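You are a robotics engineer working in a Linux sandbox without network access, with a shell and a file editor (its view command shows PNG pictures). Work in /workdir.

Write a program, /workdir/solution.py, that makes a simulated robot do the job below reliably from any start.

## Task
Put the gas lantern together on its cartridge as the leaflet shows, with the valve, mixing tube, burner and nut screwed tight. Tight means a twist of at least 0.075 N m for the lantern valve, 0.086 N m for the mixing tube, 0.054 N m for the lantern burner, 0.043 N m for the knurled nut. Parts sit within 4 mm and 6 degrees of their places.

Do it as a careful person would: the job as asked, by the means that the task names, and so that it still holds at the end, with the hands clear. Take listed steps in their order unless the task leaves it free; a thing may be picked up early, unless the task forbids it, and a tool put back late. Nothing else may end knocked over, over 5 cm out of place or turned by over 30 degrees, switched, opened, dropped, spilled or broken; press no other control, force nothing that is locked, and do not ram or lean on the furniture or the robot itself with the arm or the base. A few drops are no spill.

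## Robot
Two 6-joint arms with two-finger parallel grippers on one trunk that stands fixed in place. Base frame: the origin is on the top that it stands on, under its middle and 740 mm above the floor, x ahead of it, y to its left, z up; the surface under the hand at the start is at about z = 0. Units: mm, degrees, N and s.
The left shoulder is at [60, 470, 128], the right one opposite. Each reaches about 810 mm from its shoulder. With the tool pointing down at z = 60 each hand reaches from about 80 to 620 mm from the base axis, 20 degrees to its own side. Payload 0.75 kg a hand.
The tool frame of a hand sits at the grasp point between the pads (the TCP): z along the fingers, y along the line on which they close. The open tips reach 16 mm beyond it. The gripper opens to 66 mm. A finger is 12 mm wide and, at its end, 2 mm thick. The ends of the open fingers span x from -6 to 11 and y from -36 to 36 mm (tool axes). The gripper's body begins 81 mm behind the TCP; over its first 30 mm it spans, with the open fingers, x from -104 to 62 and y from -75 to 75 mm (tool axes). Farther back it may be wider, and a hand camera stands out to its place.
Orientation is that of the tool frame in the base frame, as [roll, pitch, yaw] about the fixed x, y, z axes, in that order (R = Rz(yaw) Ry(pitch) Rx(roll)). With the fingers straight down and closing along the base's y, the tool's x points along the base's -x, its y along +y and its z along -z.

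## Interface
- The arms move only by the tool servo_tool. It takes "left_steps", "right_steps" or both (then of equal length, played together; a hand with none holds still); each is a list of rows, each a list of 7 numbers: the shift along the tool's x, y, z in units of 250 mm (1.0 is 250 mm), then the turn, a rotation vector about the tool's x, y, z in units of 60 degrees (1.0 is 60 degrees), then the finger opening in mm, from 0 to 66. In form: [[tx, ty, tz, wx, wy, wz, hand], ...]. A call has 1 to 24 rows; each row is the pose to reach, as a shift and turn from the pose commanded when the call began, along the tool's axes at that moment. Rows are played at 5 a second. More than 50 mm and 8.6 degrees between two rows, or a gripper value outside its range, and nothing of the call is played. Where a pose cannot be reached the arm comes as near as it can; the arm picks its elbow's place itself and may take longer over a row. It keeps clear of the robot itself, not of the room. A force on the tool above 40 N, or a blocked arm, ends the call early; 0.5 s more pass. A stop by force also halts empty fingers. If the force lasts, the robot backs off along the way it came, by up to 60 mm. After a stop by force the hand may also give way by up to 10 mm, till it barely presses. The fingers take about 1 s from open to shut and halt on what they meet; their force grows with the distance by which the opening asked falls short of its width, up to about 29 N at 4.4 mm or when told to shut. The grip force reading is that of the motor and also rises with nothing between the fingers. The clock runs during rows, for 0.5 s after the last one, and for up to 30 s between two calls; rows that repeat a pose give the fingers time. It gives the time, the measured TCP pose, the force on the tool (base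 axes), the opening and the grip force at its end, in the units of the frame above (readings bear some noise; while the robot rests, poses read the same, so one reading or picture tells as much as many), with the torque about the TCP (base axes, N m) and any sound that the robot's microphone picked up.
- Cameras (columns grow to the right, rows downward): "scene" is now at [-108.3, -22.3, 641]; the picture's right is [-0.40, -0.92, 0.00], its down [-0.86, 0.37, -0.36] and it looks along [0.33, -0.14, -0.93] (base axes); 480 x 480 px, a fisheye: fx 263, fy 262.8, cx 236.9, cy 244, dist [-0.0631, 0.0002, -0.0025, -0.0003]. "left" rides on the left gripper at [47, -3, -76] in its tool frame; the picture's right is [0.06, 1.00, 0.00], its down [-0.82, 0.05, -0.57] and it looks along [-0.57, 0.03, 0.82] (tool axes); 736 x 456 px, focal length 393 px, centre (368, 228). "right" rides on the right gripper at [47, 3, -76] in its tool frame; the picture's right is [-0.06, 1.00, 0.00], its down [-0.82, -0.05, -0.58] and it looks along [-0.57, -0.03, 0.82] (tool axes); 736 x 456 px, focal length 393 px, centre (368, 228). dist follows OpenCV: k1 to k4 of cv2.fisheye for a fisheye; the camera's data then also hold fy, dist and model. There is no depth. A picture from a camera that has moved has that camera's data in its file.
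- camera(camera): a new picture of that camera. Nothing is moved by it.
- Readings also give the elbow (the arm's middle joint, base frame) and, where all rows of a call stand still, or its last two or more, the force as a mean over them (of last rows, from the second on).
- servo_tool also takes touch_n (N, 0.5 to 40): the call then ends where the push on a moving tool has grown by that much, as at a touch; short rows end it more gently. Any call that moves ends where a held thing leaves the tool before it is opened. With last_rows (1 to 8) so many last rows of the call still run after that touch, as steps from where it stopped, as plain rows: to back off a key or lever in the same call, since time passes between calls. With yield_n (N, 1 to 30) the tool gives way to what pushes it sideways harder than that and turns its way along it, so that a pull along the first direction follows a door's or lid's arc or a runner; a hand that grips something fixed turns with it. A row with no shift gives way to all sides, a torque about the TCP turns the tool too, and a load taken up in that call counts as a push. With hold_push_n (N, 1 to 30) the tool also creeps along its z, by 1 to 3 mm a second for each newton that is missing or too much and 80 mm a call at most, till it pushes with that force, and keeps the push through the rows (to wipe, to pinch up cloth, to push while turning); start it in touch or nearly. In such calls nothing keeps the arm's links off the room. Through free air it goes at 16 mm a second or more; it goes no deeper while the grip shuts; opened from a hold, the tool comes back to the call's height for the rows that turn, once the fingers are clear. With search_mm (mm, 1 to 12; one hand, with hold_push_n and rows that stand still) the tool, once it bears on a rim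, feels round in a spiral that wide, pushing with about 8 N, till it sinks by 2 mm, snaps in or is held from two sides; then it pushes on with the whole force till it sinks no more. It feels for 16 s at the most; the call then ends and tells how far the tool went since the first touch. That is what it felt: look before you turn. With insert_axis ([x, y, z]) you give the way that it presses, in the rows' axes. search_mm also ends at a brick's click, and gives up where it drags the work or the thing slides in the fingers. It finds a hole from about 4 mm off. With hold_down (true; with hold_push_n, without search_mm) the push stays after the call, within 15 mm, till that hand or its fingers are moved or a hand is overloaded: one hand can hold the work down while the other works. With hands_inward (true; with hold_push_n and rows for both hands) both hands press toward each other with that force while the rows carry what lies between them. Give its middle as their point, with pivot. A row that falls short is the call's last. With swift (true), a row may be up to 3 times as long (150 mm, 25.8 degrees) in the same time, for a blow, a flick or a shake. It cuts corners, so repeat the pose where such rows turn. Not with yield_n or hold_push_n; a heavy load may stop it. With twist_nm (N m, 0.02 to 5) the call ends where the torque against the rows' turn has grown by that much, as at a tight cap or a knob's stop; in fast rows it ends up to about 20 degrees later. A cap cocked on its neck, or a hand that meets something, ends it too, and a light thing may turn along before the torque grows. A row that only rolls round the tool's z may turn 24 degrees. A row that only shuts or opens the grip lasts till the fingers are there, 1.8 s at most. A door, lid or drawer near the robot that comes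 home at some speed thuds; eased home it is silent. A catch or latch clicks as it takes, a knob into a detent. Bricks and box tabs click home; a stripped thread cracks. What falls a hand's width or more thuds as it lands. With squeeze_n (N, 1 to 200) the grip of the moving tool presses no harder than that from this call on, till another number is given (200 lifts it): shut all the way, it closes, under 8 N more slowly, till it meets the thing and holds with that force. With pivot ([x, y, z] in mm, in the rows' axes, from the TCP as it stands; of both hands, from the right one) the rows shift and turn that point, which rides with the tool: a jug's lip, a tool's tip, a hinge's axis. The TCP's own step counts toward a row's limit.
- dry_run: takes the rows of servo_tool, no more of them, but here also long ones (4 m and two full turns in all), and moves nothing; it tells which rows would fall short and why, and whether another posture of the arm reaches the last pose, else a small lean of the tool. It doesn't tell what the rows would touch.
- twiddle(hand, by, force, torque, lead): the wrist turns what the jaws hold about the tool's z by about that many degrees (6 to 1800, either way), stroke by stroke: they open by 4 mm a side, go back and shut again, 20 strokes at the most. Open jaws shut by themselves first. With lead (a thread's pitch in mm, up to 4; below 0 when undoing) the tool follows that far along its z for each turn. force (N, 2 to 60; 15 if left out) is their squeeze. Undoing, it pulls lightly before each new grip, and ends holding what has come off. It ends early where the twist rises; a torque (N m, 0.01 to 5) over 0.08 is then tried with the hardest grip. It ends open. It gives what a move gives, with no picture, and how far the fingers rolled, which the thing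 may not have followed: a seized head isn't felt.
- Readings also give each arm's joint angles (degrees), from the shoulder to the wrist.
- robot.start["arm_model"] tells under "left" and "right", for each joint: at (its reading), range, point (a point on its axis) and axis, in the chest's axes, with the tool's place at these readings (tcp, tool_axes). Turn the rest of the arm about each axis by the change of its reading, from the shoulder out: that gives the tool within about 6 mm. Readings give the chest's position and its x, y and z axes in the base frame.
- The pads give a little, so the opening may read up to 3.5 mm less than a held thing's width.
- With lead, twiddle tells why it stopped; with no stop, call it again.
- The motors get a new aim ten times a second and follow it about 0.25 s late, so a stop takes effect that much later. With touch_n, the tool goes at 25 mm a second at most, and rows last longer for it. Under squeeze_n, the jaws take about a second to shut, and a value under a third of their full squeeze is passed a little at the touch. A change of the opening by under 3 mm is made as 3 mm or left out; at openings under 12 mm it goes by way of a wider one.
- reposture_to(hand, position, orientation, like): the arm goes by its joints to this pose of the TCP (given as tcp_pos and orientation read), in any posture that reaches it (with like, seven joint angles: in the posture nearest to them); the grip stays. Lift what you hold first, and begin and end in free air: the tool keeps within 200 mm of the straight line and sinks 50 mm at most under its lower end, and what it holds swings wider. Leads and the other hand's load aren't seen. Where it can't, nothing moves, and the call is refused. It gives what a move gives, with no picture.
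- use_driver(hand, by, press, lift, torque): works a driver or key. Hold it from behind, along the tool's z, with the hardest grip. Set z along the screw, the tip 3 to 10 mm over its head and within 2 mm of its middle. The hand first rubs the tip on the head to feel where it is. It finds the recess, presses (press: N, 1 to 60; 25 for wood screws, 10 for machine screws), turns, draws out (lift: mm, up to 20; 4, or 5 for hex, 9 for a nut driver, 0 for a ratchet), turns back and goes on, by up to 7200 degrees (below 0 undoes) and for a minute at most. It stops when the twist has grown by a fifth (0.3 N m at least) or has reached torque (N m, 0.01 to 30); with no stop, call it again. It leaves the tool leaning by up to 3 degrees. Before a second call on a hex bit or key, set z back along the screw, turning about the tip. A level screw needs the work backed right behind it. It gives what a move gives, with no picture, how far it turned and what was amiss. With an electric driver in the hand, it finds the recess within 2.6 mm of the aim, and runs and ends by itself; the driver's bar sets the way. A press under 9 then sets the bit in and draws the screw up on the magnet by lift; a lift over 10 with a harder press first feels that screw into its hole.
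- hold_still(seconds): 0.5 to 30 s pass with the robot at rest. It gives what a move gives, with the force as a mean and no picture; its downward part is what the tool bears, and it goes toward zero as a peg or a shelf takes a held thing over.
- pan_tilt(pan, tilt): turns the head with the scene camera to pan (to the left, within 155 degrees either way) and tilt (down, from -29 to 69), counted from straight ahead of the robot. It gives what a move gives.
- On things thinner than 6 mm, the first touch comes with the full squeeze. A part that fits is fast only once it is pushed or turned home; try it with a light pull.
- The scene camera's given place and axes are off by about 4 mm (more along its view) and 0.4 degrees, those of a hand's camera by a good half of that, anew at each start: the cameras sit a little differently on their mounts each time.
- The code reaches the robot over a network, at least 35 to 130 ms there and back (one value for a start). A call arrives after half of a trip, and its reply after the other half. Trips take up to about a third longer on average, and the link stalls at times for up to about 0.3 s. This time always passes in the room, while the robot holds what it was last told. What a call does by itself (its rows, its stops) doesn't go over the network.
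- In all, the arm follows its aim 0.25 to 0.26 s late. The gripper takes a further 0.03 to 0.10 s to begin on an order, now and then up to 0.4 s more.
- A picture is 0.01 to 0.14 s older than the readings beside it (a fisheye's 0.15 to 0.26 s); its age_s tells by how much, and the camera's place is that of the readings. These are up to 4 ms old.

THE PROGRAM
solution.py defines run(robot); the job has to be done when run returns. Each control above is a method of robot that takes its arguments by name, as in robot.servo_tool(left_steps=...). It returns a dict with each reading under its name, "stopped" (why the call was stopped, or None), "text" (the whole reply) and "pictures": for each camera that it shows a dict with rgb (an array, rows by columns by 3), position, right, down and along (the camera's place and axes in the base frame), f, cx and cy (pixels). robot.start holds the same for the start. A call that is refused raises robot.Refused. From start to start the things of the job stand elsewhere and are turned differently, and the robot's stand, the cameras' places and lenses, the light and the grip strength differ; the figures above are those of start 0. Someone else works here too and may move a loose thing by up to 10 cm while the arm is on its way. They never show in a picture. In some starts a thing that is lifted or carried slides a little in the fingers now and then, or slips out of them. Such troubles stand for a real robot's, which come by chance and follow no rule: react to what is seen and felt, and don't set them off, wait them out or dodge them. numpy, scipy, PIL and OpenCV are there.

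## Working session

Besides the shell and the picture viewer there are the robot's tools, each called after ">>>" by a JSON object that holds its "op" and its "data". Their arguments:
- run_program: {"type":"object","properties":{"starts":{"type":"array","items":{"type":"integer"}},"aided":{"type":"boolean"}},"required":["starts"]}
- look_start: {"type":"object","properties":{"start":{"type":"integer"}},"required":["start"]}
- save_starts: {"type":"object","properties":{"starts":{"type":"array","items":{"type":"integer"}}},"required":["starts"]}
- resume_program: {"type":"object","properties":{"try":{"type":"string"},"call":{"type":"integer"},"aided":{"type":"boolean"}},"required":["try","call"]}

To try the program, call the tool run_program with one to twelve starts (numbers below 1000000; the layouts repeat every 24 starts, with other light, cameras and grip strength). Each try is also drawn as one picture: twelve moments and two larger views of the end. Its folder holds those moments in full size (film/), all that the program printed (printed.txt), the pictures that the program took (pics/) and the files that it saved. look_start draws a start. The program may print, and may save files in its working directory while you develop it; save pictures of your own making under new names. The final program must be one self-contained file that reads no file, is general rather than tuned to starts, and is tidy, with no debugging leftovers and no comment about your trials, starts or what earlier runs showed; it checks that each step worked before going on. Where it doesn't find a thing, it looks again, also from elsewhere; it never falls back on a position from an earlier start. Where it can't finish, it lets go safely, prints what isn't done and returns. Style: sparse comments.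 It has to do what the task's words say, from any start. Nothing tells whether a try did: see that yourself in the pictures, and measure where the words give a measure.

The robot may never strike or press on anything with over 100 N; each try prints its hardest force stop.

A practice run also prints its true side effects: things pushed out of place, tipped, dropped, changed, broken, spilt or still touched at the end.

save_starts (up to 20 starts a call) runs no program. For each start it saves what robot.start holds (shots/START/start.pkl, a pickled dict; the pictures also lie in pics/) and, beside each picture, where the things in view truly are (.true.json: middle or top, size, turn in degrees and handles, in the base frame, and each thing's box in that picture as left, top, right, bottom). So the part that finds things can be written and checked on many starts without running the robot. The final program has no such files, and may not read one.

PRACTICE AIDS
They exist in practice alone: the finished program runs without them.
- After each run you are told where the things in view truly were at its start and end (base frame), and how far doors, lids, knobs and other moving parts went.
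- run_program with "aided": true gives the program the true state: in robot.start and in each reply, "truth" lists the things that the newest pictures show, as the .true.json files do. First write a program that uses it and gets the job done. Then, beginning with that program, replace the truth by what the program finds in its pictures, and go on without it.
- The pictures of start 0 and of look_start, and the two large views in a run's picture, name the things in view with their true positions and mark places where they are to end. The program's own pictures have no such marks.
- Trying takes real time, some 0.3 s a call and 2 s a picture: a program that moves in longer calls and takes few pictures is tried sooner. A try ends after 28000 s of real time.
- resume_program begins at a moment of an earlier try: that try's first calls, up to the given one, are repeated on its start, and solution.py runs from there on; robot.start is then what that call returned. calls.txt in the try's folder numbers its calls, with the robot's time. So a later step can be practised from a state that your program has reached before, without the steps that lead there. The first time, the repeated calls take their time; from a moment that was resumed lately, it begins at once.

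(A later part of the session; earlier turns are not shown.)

```bash
cd /workdir; cat src/e_job.py; cat src/z_debug.py; cat dev/x6.py
```

```text
# ---------------------------------------------------------------- the job

class Step:
    """How a part is held and where it goes.

    The finger tips take it at the height tips, side from its axis, and then read width. It is centred on the part
    onto; its foot has to find its way in at the heights gates and ends at home. twist (N m) makes a thread tight.
    """

    def __init__(self, onto, tips, width, opening, gates, home, twist=0., side=0., squeeze=200, leans=(0, 15, 30, 45)):
        self.onto, self.tips, self.width, self.opening, self.side = onto, tips, width, opening, side
        self.gates, self.home, self.twist, self.squeeze, self.leans = gates, home, twist, squeeze, np.radians(leans)
        self.rest = home + 3.2 * (twist > 0)

    def tool(self, foot, heading, lean):
        R, x = hand_axes(heading, lean), 7.5 * np.sin(lean)
        return pose(foot + (self.tips + (7.5 - x) * np.sin(lean)) * UP + R @ [-x, self.side, -16], R)


LEAFLET = {
    'valve': Step('cartridge', 32.5, 14.9, 30, [95], 86, twist=.075),
    'jet': Step('valve', 10, 11, 26, [129.5], 120.5),
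    'seat': Step('valve', 9.5, 1.1, 16, [141.5, 129.5], 116.3, side=40.9),
    'tube': Step('valve', 9, 26.6, 42, [141.5, 129.5], 119.2, twist=.086),
    'burner': Step('tube', 6, 23, 40, [174], 165.2, twist=.054),
    'mantle': Step('burner', 10, 27.3, 42, [259], 184, squeeze=4),
    'guard': Step('seat', 61, 3, 16, [130.5, 124.5], 118.5, side=36.2, leans=(45, 55, 65)),
    'globe': Step('seat', 77, 58.5, 66, [190.5, 124.8], 118.5, squeeze=20, leans=(15, 30, 45, 55, 65)),
    'shield': Step('burner', 5.5, 21.4, 38, [259], 218.5),
    'hood': Step('burner', 15, 35.2, 52, [259], 226),
    'nut': Step('burner', 3.5, 25, 40, [259], 250, twist=.043),
}
FEELERS = [0 * UP, 0 * UP, *1.7 * CIRCLE[[0, 6, 2, 8, 4, 10]], *3.2 * CIRCLE[[1, 7, 3, 9, 5, 11]]]


class Job(Cell):
    def __init__(self, robot):
        super().__init__(robot)
        self.parts['jet'].put(self.parts['holder'], pose(4 * UP), spread(.1, .2, .3))

    def stack(self):
        return [self.cartridge] + [part for part in self.parts.values() if part.parent is self.cartridge]

    def top(self):
        return max(part.foot[2] + part.shape.height for part in self.stack())

    def axis(self, part, z):
        """The point at the height z on the axis that a part is to be centred on."""
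        base = self.parts[LEAFLET[part.name].onto]
        return apply(base.T, (z - base.foot[2]) * UP)

    # ---- planning

    def best_heading(self, arm, part, foot, lean, lift, ignored, headings=None):
        """The best rating and heading with which the arm can hold a part at foot and raise it by lift."""
        step, radial, best = LEAFLET[part.name], arm.radial(foot), (-np.inf, None)
        hull, obstacles = arm.body(step.opening), self.obstacles(part, *ignored)
        for heading in radial + np.arange(-165, 166, 15) * DEG if headings is None else headings:
            T = step.tool(foot, heading, lean)
            P = apply(T, hull)
            room = min(P[hull[:, 2] < -30, 2].min(), *(self.room(P + z * UP, obstacles) for z in (0, 30, 60)))
            rating = min(room, 22) - 3 * abs(wrap(heading - radial)) - 6 * lean
            if room > 0 and rating > best[0]:
                ends = [arm.solve(raised(T, z)) for z in (0, lift)]
                if all(q is not None for q in ends):
                    strain = max(6 * abs(q[3]) + 20 * max(40 * DEG - q[2], 0) for q in ends)
                    best = max(best, (rating - strain, heading))
        return best

    def plan(self, part):
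        """The arm that is to take a part, its lean, and its headings at the part and at the lantern."""
        step, best = LEAFLET[part.name], (-np.inf, None)
        flats = bearing(part.T[:, 0]) + np.arange(6) * np.pi / 3 if part.name == 'jet' else None
        near = self.stack() if part.parent is self.cartridge else [part.parent]
        for arm in self.arms:
            for lean in step.leans:
                there = self.best_heading(arm, part, self.axis(part, step.home), lean, self.top() - step.home + 16,
                                          self.stack())
                if there[0] + 22 > best[0]:
                    here = self.best_heading(arm, part, part.foot, lean, 20, near, flats)
                    rating = here[0] + there[0] - 6 * (step.twist * lean > 0)
                    if rating > best[0]:
                        best = (rating, (arm, lean, here[1], there[1]))
        if best[1] is None:
            raise Trouble('no arm can take it to the lantern')
        log('plan', part.name, '%.1f' % best[0], best[1][0].side, np.degrees(best[1][1:]))  #D
        return best[1]

    def holding(self, arm, foot, heading):
        """The tool pose that has the held part upright at foot."""
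        local = arm.held.local
        up = local[:3, 2]
        side = unit(np.array([0, 1., 0]) - up[1] * up)
        R = rot(heading * UP) @ np.array([np.cross(side, up), side, up])
        return pose(foot - R @ local[:3, 3], R)

    def marks(self, view):
        """The firm parts of the lantern that a view shows best, each with its share in sight."""
        shares = [(self.in_sight(view, part), part) for part in self.stack()
                  if part is self.cartridge or part.done and part.name not in FAINT]
        return sorted((pair for pair in shares if pair[0] > .15), key=lambda pair: -pair[0])[:3]

    def vantage(self, arm, T, heading):
        """A pose beside T from which the camera shows the lantern past the load."""
        now, best = arm.q, (-np.inf, T)
        hull, obstacles = self.hull(arm), self.obstacles()
        for distance in arm.held.shape.radius + np.array([25, 70, 130, 200]):
            for turn in np.radians([0, 40, -40, 80, -80]):
                S = pose(-distance * toward(heading + turn)) @ T
                q = arm.solve(S)
                if q is not None and self.room(apply(S, hull), obstacles) > 10:
                    arm.q = q
                    rating = min(sum(share for share, _ in self.marks(arm.view)), 1.3) - distance / 250
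                    arm.q = now
                    best = max(best, (rating, S), key=lambda pair: pair[0])
        log('   vantage %.2f' % best[0], best[1][:3, 3] - T[:3, 3])  #D
        return best[1]

    # ---- handling

    def watch(self, arm, part):
        """Measures a part and the lantern in a new picture; tells for each whether it was seen."""
        view = self.snap(arm)
        if part is arm.held:
            self.est.loosen(part.slot, .2 * part.slack)
            return self.track(view, part), any([self.track(view, mark) for _, mark in self.marks(view)])
        lantern = any([self.track(view, mark) for _, mark in self.marks(view)])
        return self.track(view, part), lantern

    def straddle(self, arm, part, heading, lean):
        """Brings the open fingers down around a part."""
        step, holder = LEAFLET[part.name], self.parts['holder']
        sought, high = holder if part.parent is holder else part, max(part.shape.height - step.tips + 8, 20)
        above = raised(step.tool(part.foot, heading, lean), high) @ pose(-40 * UP)
        self.travel(arm, arm.within_reach(above), step.opening)
        for z in (high, 5):
            view = self.snap(arm)
            if not self.track(view, sought):
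                self.withdraw(arm, 50)
                sought.lose()
                raise Trouble('it is not where it was')
            if z == high:
                self.refresh(view, sought)
            arm.glide(arm.within_reach(raised(step.tool(part.foot, heading, lean), z)), 8)

    def close_on(self, arm, part, heading, lean):
        step = LEAFLET[part.name]
        T = step.tool(part.foot, heading, lean)
        arm.poise(T, (0, 0, 14))
        arm.sink(arm.at(arm.q)[2, 3] - T[2, 3])
        arm.ease()
        arm.grip(0, 7, squeeze_n=step.squeeze)
        log('   closed', gap(arm.at(arm.q), T)[:3], 'width', arm.width)  #D
        if part.name in ('shield', 'hood', 'nut') and arm.width > 15: step.width = arm.width  #D
        if abs(arm.width - step.width) > 2.5:
            arm.grip(step.opening)
            self.withdraw(arm, part.shape.height - step.tips + 30)
            raise Trouble('the fingers did not get hold of it')
        held = inv(arm.tool.T) @ part.T
        held[1, 3] = -step.side
        part.put(arm.tool, held, .6 * spread(1, 1, 1, 1))
        self.est.loosen(part.slot, .7 * part.slack)
        arm.held, arm.grasp = part, arm.width

    def take(self, arm, part, heading, lean):
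        self.straddle(arm, part, heading, lean)
        part.last = part.foot
        self.close_on(arm, part, heading, lean)
        self.withdraw(arm, 35)
        seen = self.track(self.snap(arm), part)
        log('held', seen, part.local[:3, 3], np.degrees(np.arcsin(part.local[:2, 2])), 'width', arm.width, tru(part.name))  #D
        if not seen and part.name not in FAINT:
            raise Trouble('it is not seen in the hand')

    def withdraw(self, arm, distance):
        """Takes an empty hand back along its fingers, and a load straight up till it is clear of the lantern."""
        T = arm.at(arm.q)
        if arm.held is None:
            arm.glide(arm.within_reach(T @ pose(-distance * UP)))
            return
        if np.linalg.norm((arm.held.foot - self.cartridge.foot)[:2]) < 25:
            distance = max(self.top() + 12 - arm.held.foot[2], 1)
        arm.glide(arm.within_reach(raised(T, distance)))

    def lower(self, arm, part, heading):
        """Brings the held part down the lantern's axis till it rests."""
        step, shift = LEAFLET[part.name], FEELERS[0]

        def aim(z):
            return self.holding(arm, self.axis(part, z) + shift, heading)

        self.travel(arm, self.vantage(arm, arm.within_reach(aim(self.top() + 14)), heading))
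        held, lantern = self.watch(arm, part)
        show(self, arm, 'vantage %s %s' % (held, lantern))  #D
        if not held:
            raise Trouble('it is not seen in the hand')
        if not lantern:
            self.cartridge.lose()
            raise Trouble('the lantern is not where it was')
        arm.glide(arm.within_reach(raised(arm.at(arm.q), max(self.top() + 12 - part.foot[2], 1))))
        arm.glide(arm.within_reach(aim(self.top() + 11)))
        for gate in step.gates:
            if part.foot[2] > gate + 16:
                arm.glide(aim(gate + 6), 6)
            self.watch(arm, part)
            for shift in FEELERS:
                arm.poise(aim(gate), part.local[:3, 3])
                arm.sink(part.foot[2] - gate + 5, 1)
                show(self, arm, 'gate')  #D
                if part.foot[2] < gate - 2.5:
                    break
                arm.glide(aim(gate + 5))
                self.watch(arm, part)
            else:
                raise Trouble('it does not go on')
        if part.foot[2] > step.rest + 12:
            self.watch(arm, part)
            if part.foot[2] > step.gates[-1] - 1:
                raise Trouble('it slid in the fingers')
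            arm.glide(aim(step.rest + 6), 6)
            arm.poise(aim(step.rest), part.local[:3, 3], tries=1)
        arm.sink(max(part.foot[2] - step.rest, 0), 2.5)
        show(self, arm, 'rests')  #D

    def release(self, arm):
        """Opens the fingers on the part, which then counts to the lantern."""
        part, step = arm.held, LEAFLET[arm.held.name]
        T, arm.held = inv(self.cartridge.T) @ part.T, None
        play = 1.2 if part.name in FAINT else .3
        part.put(self.cartridge, pose(T[2, 3] * UP, rot(bearing(T[:, 0]) * UP)), spread(play, 1.5, .6))
        self.est.loosen(self.cartridge.slot, spread(.7))
        arm.ease()
        arm.grip(step.opening)

    def leave(self, arm, part):
        self.release(arm)
        self.withdraw(arm, min(part.shape.height - LEAFLET[part.name].tips, 50) + 22)

    def tighten(self, arm, step, pace):
        """Turns the held part on by one stroke; tells whether it got tight."""
        arm.sink(0, 5)
        for _ in range(5):
            left = 162 * DEG - arm.sense * arm.q[5]
            if left < 3 * DEG or not arm.roll(left, pace, twist_nm=max(step.twist, .06)):
                break
            arm.sink(0, 10)
            twists = [0, 0]
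            for _ in range(5):
                arm.roll(1.2 * DEG)
                twists.append(arm.twist())
                show(self, arm, 'twist %.3f lag %.2f' % (twists[-1], (arm.aim - arm.q)[5] / DEG))  #D
                # The reading holds the wrist's friction too; it levels off where the grip or the cartridge slips.
                if twists[-1] > 1.5 * step.twist + .06 or min(twists[-3:]) > step.twist + .045:
                    return True
            if twists[-1] > step.twist + .02:
                break
        show(self, arm, 'stroke %.3f lag %.2f' % (arm.twist(), (arm.aim - arm.q)[5] / DEG))  #D
        return False

    def screw(self, arm, part):
        """Turns a part that rests on its thread clockwise, stroke by stroke, till it is tight."""
        step, foot = LEAFLET[part.name], part.foot
        if arm.held and not (np.abs(part.local[:2, 2]).max() < 1.5 * DEG and abs(part.local[0, 3]) < 2):
            self.leave(arm, part)
        if not arm.held:
            rating, heading, arm = max(((*self.best_heading(arm, part, foot, 0, 6, self.stack()), arm)
                                        for arm in self.arms), key=lambda choice: choice[0])
            if heading is None:
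                raise Trouble('no arm can turn it')
            self.straddle(arm, part, heading, 0)
            self.close_on(arm, part, heading, 0)
        for pace in np.radians([9, 9, 9, 4, 4, 4, 4]):
            try:
                tight = self.tighten(arm, step, pace)
            finally:
                self.release(arm)
            if tight:
                self.withdraw(arm, min(part.shape.height - step.tips, 50) + 22)
                return arm
            arm.roll(-168 * DEG - arm.sense * arm.q[5])
            self.watch(arm, part)
            log('   now at', part.local[:3, 3], tru(part.name), tru('cartridge'))  #D
            self.close_on(arm, part, bearing(-arm.at(arm.q)[:, 0]), 0)
        self.leave(arm, part)
        raise Trouble('it does not get tight')

    def inspect(self, arm, part):
        """Looks at a part on the lantern, from other sides too if need be; tells whether it is home."""
        step, seen = LEAFLET[part.name], False
        for spins in (None, (0, 25, -25), (45, 25), (-45, -25)):
            distance = 165 + self.top() - part.middle[2] + part.shape.radius / 2
            if spins is None or self.face(arm, part.middle, distance, spins, (15, 30, 45, 60)):
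                if self.watch(arm, part)[0]:
                    seen, T = True, part.local
                    log('inspect', T[:3, 3] - step.home * UP, np.degrees(T[:2, 2]), tru(part.name), tru('cartridge'))  #D
                    if part.name in ('shield', 'hood', 'nut'): return True  #D
                    if abs(T[2, 3] - step.home) < 2.2 and np.hypot(*T[:2, 3]) < 3.2 and T[2, 2] > np.cos(4 * DEG):
                        return True
        if not seen:
            part.lose()
        return False

    # ---- the whole

    def search(self):
        """Looks for all parts that are not known."""
        missing = [part for part in self.parts.values() if not part.found and part.name != 'jet']
        if not missing:
            return
        for arm in self.arms:
            self.park(arm)
        self.overview(missing)
        if self.cartridge.last is None and not self.cartridge.found:
            for arm in self.arms:
                self.calibrate(arm)
        self.survey([part for part in missing if part.name != 'globe'])
        self.survey([part for part in missing if part.name == 'globe'])
        state(self)  #D

    def mount(self, part):
        step = LEAFLET[part.name]
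        self.search()
        needed = self.parts['holder'] if part.parent is self.parts['holder'] else part
        if not (needed.found and self.cartridge.found):
            raise Trouble('it was not found' if self.cartridge.found else 'the cartridge was not found')
        arm = next((arm for arm in self.arms if arm.held), None)
        if step.twist and part.parent is self.cartridge and part.local[2, 3] < step.rest + 1.5:
            arm = self.arms[0]
        else:
            if arm is None:
                arm, lean, here, arm.heading = self.plan(part)
                self.take(arm, part, here, lean)
                part.found = True
                checkpoint(self, part.name + '_held')  #D
            self.lower(arm, part, arm.heading)
        if step.twist:
            arm = self.screw(arm, part)
        else:
            self.leave(arm, part)
        if not self.inspect(arm, part):
            raise Trouble('it does not sit right')
        part.done = True

    def recover(self):
        """Frees the hands after a step has failed, and finds out whether a load is still held."""
        for arm in self.arms:
            part = arm.held
            if part is None:
                continue
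            if arm.width > arm.grasp - 1:
                self.withdraw(arm, 20)
                continue
            over = np.linalg.norm((part.foot - self.cartridge.foot)[:2]) < 15
            self.leave(arm, part)
            if over:
                part.put(self.cartridge, pose(LEAFLET[part.name].rest * UP), spread(.5, 1.5, .6))
                self.inspect(arm, part)
            else:
                part.lose()

    def assemble(self):
        for name in LEAFLET:
            part = self.parts[name]
            for _ in range(4):
                if part.done:
                    break
                try:
                    self.mount(part)
                    checkpoint(self, name)  #D
                except Trouble as trouble:
                    print('%s: %s' % (name, trouble))
                    trouble_seen(self, name, trouble)  #D
                    self.recover()
            if not part.done:
                return


# ================================================================ debug only
import pickle, time, os
np.set_printoptions(suppress=True, precision=2, linewidth=220)
NAMES={'cartridge':'gas cartridge','valve':'lantern valve','holder':'jet holder','seat':'globe seat','tube':'mixing tube','burner':'lantern burner','mantle':'mesh mantle','guard':'wire guard','globe':'glass globe','shield':'heat shield','hood':'lantern hood','nut':'knurled nut','jet':'gas jet'}
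LOGF=open('log.txt','w')
def log(*a):
    print('[%d]'%Spy.n,*a,file=LOGF,flush=True)
class Spy:
    n=0; pic=0; truth={}
    def __init__(s,r): s.r=r; s.start=r.start; s.Refused=r.Refused; s.take(r.start)
    def take(s,out):
        for t in out.get('truth') or []: Spy.truth[t['name']]=dict(t,call=Spy.n)
    def __getattr__(s,k):
        f=getattr(s.r,k)
        def call(**kw):
            out=f(**kw); Spy.n+=1; s.take(out)
            if k=='camera': Spy.pic+=1
            else:
                extra=[l for l in out['text'].split('\n') if l and (l.split(':')[0] not in out or 'reach' in l or 'sound' in l.split(':')[0])]
                if extra or out.get('stopped'): log('   REPLY',k,(out.get('stopped') or '')[:90],[e[:200] for e in extra])
            return out
        return call
def tru(name):
    t=Spy.truth.get(NAMES[name]); return t and 'T(%s z%s y%s t%s @%s)'%(t['centre'][:2],t['foot_top_z'],t['yaw'],t['tilt'],t['call'])
_snap=Cell.snap; _best=Cell.best_fit; _absorb=Filter.absorb
CUR={}
def flush():
    if CUR: cv2.imwrite('v%03d.jpg'%CUR['n'],CUR['im'][...,::-1],[cv2.IMWRITE_JPEG_QUALITY,75]); CUR.clear()
def snap(self,arm):
    flush(); return _snap(self,arm)
def best_fit(self,view,shape,guesses,others=(),**kw):
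    t0=time.process_time(); fit=_best(self,view,shape,guesses,others,**kw); name=next((n for n,s in SHAPES.items() if s is shape),'fingers')
    if view.size[0]<400: return fit
    if not CUR: CUR.update(n=Spy.n,im=cv2.resize(np.clip(view.rgb*1.3,0,255).astype(np.uint8),None,fx=2,fy=2,interpolation=cv2.INTER_CUBIC))
    if fit:
        X,u,_,seen=view.outline(shape,fit.T,4,others)
        for x in (u[seen]+.5)*2-.5: cv2.circle(CUR['im'],(int(x[0]*8),int(x[1]*8)),7,(255,0,255) if fit.score>.4 else (0,255,255),-1,cv2.LINE_AA,3)
        fit.tag='%s score %.2f n %d share %.2f d %.0f (%.1fs)'%(name,fit.score,fit.count,fit.share,np.linalg.norm(fit.T[:3,3]),time.process_time()-t0)
        if name!='fingers': log('   fit',fit.tag)
    else: log('   fit',name,'none')
    return fit
def absorb(self,eye,frame,fit,noise,gate=np.inf):
    T=self.relative(eye,frame)[0]; ok=_absorb(self,eye,frame,fit,noise,gate); d=gap(self.relative(eye,frame)[0],T); R=eye.T[:3,:3]
    if hasattr(frame,'name') or not ok: log('      ->',getattr(frame,'name',fit.tag),ok,'surprise %.1f'%self.surprise,'moved',R@d[:3],R@d[3:]/DEG)
    return ok
Cell.snap=snap; Cell.best_fit=best_fit; Filter.absorb=absorb
def state(c):
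    if not hasattr(c,'told'):
        c.told=1
        for a in c.arms:
            k=np.r_[1,1,1,[1/DEG]*3]
            log(a.side,'off',c.est.x[a.slot]/DEG,'base',c.est.x[a.base.slot]*k,'eye',c.est.x[a.eye.slot]*k)
    out=[]
    for p in c.parts.values():
        t=Spy.truth.get(NAMES[p.name])
        if p.parent is None and not p.found: out.append(p.name+' MISSING '+str(tru(p.name)))
        elif p.parent is None and t and np.linalg.norm(p.foot[:2]-t['centre'][:2])>16: out.append('%s WRONG %s %s'%(p.name,p.foot[:2],tru(p.name)))
    log('STATE',*out)
def checkpoint(c,tag):
    r=c.robot; c.robot=None
    views=[a.view for a in c.arms]
    for a in c.arms: a.view=None; a.robot=None; a.reply={k:v for k,v in a.reply.items() if k!='pictures'}
    class P(pickle.Pickler):
        def persistent_id(s,o):
            if isinstance(o,type) and o.__name__ in ('Cell','Job','Arm','Part','Frame','Filter'): return 'c:'+o.__name__
            for n,sh in SHAPES.items():
                if o is sh: return 's:'+n
    with open('cp_%s.pkl'%tag,'wb') as f: P(f).dump((Spy.n,c))
    log('CHECKPOINT',tag); c.robot=r
    for a,v in zip(c.arms,views): a.robot=r; a.view=v
def restore(data,robot):
    import io,base64,zlib
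    class U(pickle.Unpickler):
        def persistent_load(s,k): return globals()[k[2:]] if k[0]=='c' else SHAPES[k[2:]]
    Spy.n,c=U(io.BytesIO(zlib.decompress(base64.b64decode(data)))).load(); c.robot=robot
    for a in c.arms: a.robot=robot
    return c
def show(c,arm,tag=''):
    r=arm.reply; s=arm.side
    f=(arm.held.foot if arm.held else arm.at(arm.q)[:3,3])-c.cartridge.foot
    log(tag,'foot',f,'lag1 %.1f'%((arm.aim-arm.q)[1]/DEG),'q6 %.1f'%(arm.q[5]/DEG),'Mz',r[s+'_wrist_torque'][2],'w',arm.width,*(['in',arm.held.local[:3,3],np.degrees(np.arcsin(arm.held.local[:2,2])),tru(arm.held.name)] if arm.held and 'vantage' in tag else []))
def trouble_seen(c,name,trouble):
    import traceback
    log('TROUBLE',name,trouble,'<',' '.join(f.name for f in traceback.extract_tb(trouble.__traceback__)),'w',[a.width for a in c.arms])
    if Spy.truth:
        c.robot.camera(camera='scene'); log('   truth',tru(name),tru('cartridge'))
def run(robot):
    robot=Spy(robot)
    try:
        c=restore(CP,robot) if 'CP' in globals() else Job(robot)
        c.assemble()
        for a in c.arms: c.park(a)
        robot.camera(camera='scene')
        log('END',[n for n in LEAFLET if not c.parts[n].done],'cpu',time.process_time())
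        for n in NAMES: log('   ',n,tru(n))
    finally: flush()
```

View /workdir/start0/pics/000_scene.png

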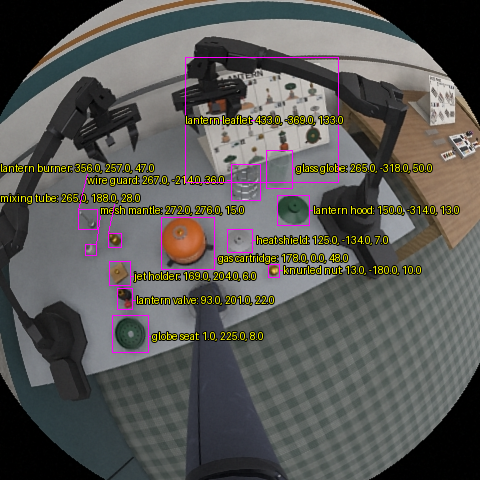

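```bash
cd /workdir; ls runs | tail -30; ls dev; cat dev/off.py; cat dev/t5.py; cat lg.sh; cat mont.py; cat dev/mk.py; ls runs/023_start2 | head -30
```

```text
009_start0
009_start21
009_start5
010_start0
010_start10
011_start0
011_start10
012_start0
012_start21
013_start21
014_start21
014_start3
015_start21
016_start21
017_start21
018_start21
019_start0
020_start0
021_start0
021_start21
022_start0
022_start21
023_start1
023_start10
023_start12
023_start2
023_start21
023_start4
024_start3
024_start7
ba.pkl
ba.py
ba2.py
base0.py
bav.py
cal1.py
cal2.py
chk1.py
chk2.py
cp.py
e1.py
e2.py
e3.py
e4.py
e5.py
e6.py
fing.py
geo.py
k1.py
k2.py
k3.py
k4.py
k5.py
kin0.py
mk.py
off.py
shapes.py
sheet.py
t1.py
t2.py
t3.py
t4.py
t5.py
t6.py
t_col.py
t_leaf.py
t_leaf2.py
t_leaf3.py
t_scene.py
t_scene2.py
vis0.py
vis1.py
x1.py
x2.py
x3.py
x4.py
x5.py
x6.py
x7.py
x8.py
import sys,os,glob,json,zlib,base64
os.chdir('/tmp')
exec(''.join(open(f).read() for f in sorted(glob.glob('/workdir/src/[a-y]_*.py')))+open('/workdir/src/z_debug.py').read())
def rdir(n): return '/workdir/runs/'+n.replace('_','_start')
def load(n,tag): return restore(base64.b64encode(zlib.compress(open(rdir(n)+'/cp_%s.pkl'%tag,'rb').read())),None)
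def pic(f):
    j=json.load(open(f[:-4]+'.json')); j['rgb']=cv2.imread(f)[...,::-1]; return j
def sync(arm,p):
    """sets arm.q from a picture's given camera pose"""
    T=View(p).given@inv(arm.eye.rest)
    x=arm.est.x.copy(); arm.est.x[:]=0; q=arm.solve(T); arm.est.x[:]=x; arm.q=q
def shrunk(p,k):
    p=dict(p); p['rgb']=cv2.resize(p['rgb'],None,fx=1/k,fy=1/k,interpolation=cv2.INTER_AREA); p['f']/=k; p['cx']/=k; p['cy']/=k; return p
def over(v,sh,T,z=2,im=None):
    if im is None: im=cv2.resize(v.rgb,None,fx=z,fy=z,interpolation=cv2.INTER_CUBIC)
    X,u,_,seen=v.outline(sh,T,4)
    for x in (u[seen]+.5)*z-.5: cv2.circle(im,(int(x[0]*8),int(x[1]*8)),7,(255,0,255),-1,cv2.LINE_AA,3)
    return im
def picat(run,call):
    """the picture taken by a call number"""
    t=[l.split() for l in open(rdir(run)+'/calls.txt')]
    k=sum(1 for l in t[:call] if l[-1]=='camera')
    fs=[f for f in sorted(glob.glob(rdir(run)+'/pics/*.png'),key=lambda f:int(os.path.basename(f).split('_')[0])) if not os.path.basename(f).startswith('000')]
    return fs[k-1]
def viewof(c,arm,f):
    v=View(pic(f)); v.cover([apply(inv(arm.eye.local),o) for o in Fingers(arm.width).outlines]); v.arm=arm; arm.view=v; return v
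def crop(v,im,T,h,r=110,z=1):
    k=im.shape[1]/v.size[0]; u=(v.project(apply(T,h/2*UP))*k).astype(int); r=int(r*k/2)
    return cv2.getRectSubPix(im,(2*r,2*r),(float(u[0]),float(u[1])))
def save(ims,n=4):
    while len(ims)%n: ims.append(ims[0]*0)
    cv2.imwrite('/tmp/m.jpg',np.vstack([np.hstack(ims[i:i+n]) for i in range(0,len(ims),n)])[...,::-1],[cv2.IMWRITE_JPEG_QUALITY,92])
def cpcall(run,tag): return int([l for l in open(rdir(run)+'/log.txt') if l.strip().endswith('CHECKPOINT '+tag)][-1][1:].split(']')[0])
exec(open('/workdir/dev/off.py').read())
import pickle
class Fake:
    def __init__(s,n): s.start=pickle.load(open('/workdir/shots/%d/start.pkl'%n,'rb'))
def truth(n):
    out={}
    for f in glob.glob('/workdir/shots/%d/**/*.true.json'%n,recursive=True):
        j=json.load(open(f))
        for t in (j if isinstance(j,list) else j.get('things',j)): out[t['name']]=t
    return out
def setup(n):
    c=Job(Fake(n)); tr=truth(n)
    for name,p in c.parts.items():
        t=tr.get(NAMES[name])
        if t: p.put(None,pose(np.array(t['centre'])*[1,1,0],rot(t['yaw']*DEG*UP)),spread()); p.found=True
    cart=c.cartridge; t=tr['gas cartridge']; cart.put(None,pose(cart.foot+8*toward((t['yaw']-90)*DEG)),spread())
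    t=tr.get('lantern leaflet',dict(yaw=-90,centre=[900,0,0])); a=t['yaw']*DEG
    c.leaflet=pose(np.array(t['centre'])*[1,1,0]-96*toward(a+np.pi/2),rot(a*UP))
    c.parts['jet'].put(c.parts['holder'],pose(4*UP),spread())
    return c
if __name__=='__main__':
  for n in range(24):
    c=setup(n); out=[]
    for name,step in LEAFLET.items():
        p=c.parts[name]
        if not p.found and name!='jet': out.append(name+'?'); continue
        try: pl=c.plan(p)
        except Trouble: pl=None
        out.append('%s:%s'%(name[:2],'%s%d'%(pl[0].side[0],pl[1]/DEG+.1) if pl else 'NONE%s'%p.foot[:2].round()))
        p.put(c.cartridge,pose(step.home*UP),spread()); p.found=True
    print(n,c.cartridge.foot[:2].round(),*out,flush=True)
#!/bin/bash
# lg.sh run_start [from-pattern] [exclude] [width]
d=/workdir/runs/${1/_/_start}
sed -n "/${2:-.}/,\$p" $d/log.txt | sed 's/  */ /g; s/\[ /[/g; s/\.0,/,/g; s/\.0\]/]/g; s/; the commanded pose.*//' | grep -v -E -- "${3:-fit|->|poise|travel| off |CHECK|STATE$|now at}" | cut -c1-${4:-190}
import sys,cv2,numpy as np,glob
# mont.py run n1 n2 ... -> /tmp/m.jpg (overlay pictures by call number)
d='/workdir/runs/'+sys.argv[1].replace('_','_start'); ims=[]
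for n in sys.argv[2:]:
    im=cv2.imread('%s/v%03d.jpg'%(d,int(n)))
    if im is None: print('missing',n); continue
    if len(sys.argv)>3: im=cv2.resize(im,(736,456),interpolation=cv2.INTER_AREA)
    cv2.putText(im,n,(5,20),0,.7,(0,255,0),2); ims.append(im)
if len(ims)>1:
    while len(ims)%2: ims.append(ims[0]*0)
    ims=[np.vstack([np.hstack(ims[i:i+2]) for i in range(0,len(ims),2)])]
cv2.imwrite('/tmp/m.jpg',ims[0],[cv2.IMWRITE_JPEG_QUALITY,92])
import sys,zlib,base64
# usage: mk.py run_dir tag  -> dev/cp.py with CP data; prints call number
import pickletools,pickle,io
d=open('%s/cp_%s.pkl'%(sys.argv[1],sys.argv[2]),'rb').read()
open('dev/cp.py','w').write("CP=%r\n"%base64.b64encode(zlib.compress(d)).decode())
print([l for l in open(sys.argv[1]+'/log.txt') if 'CHECKPOINT '+sys.argv[2] in l])
calls.txt
cp_burner.pkl
cp_burner_held.pkl
cp_globe.pkl
cp_globe_held.pkl
cp_guard.pkl
cp_guard_held.pkl
cp_hood.pkl
cp_hood_held.pkl
cp_jet.pkl
cp_jet_held.pkl
cp_mantle.pkl
cp_mantle_held.pkl
cp_nut.pkl
cp_nut_held.pkl
cp_seat.pkl
cp_seat_held.pkl
cp_shield.pkl
cp_shield_held.pkl
cp_tube.pkl
cp_tube_held.pkl
cp_valve.pkl
cp_valve_held.pkl
film
film.png
log.txt
pics
printed.txt
solution.py
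v005.jpg
```

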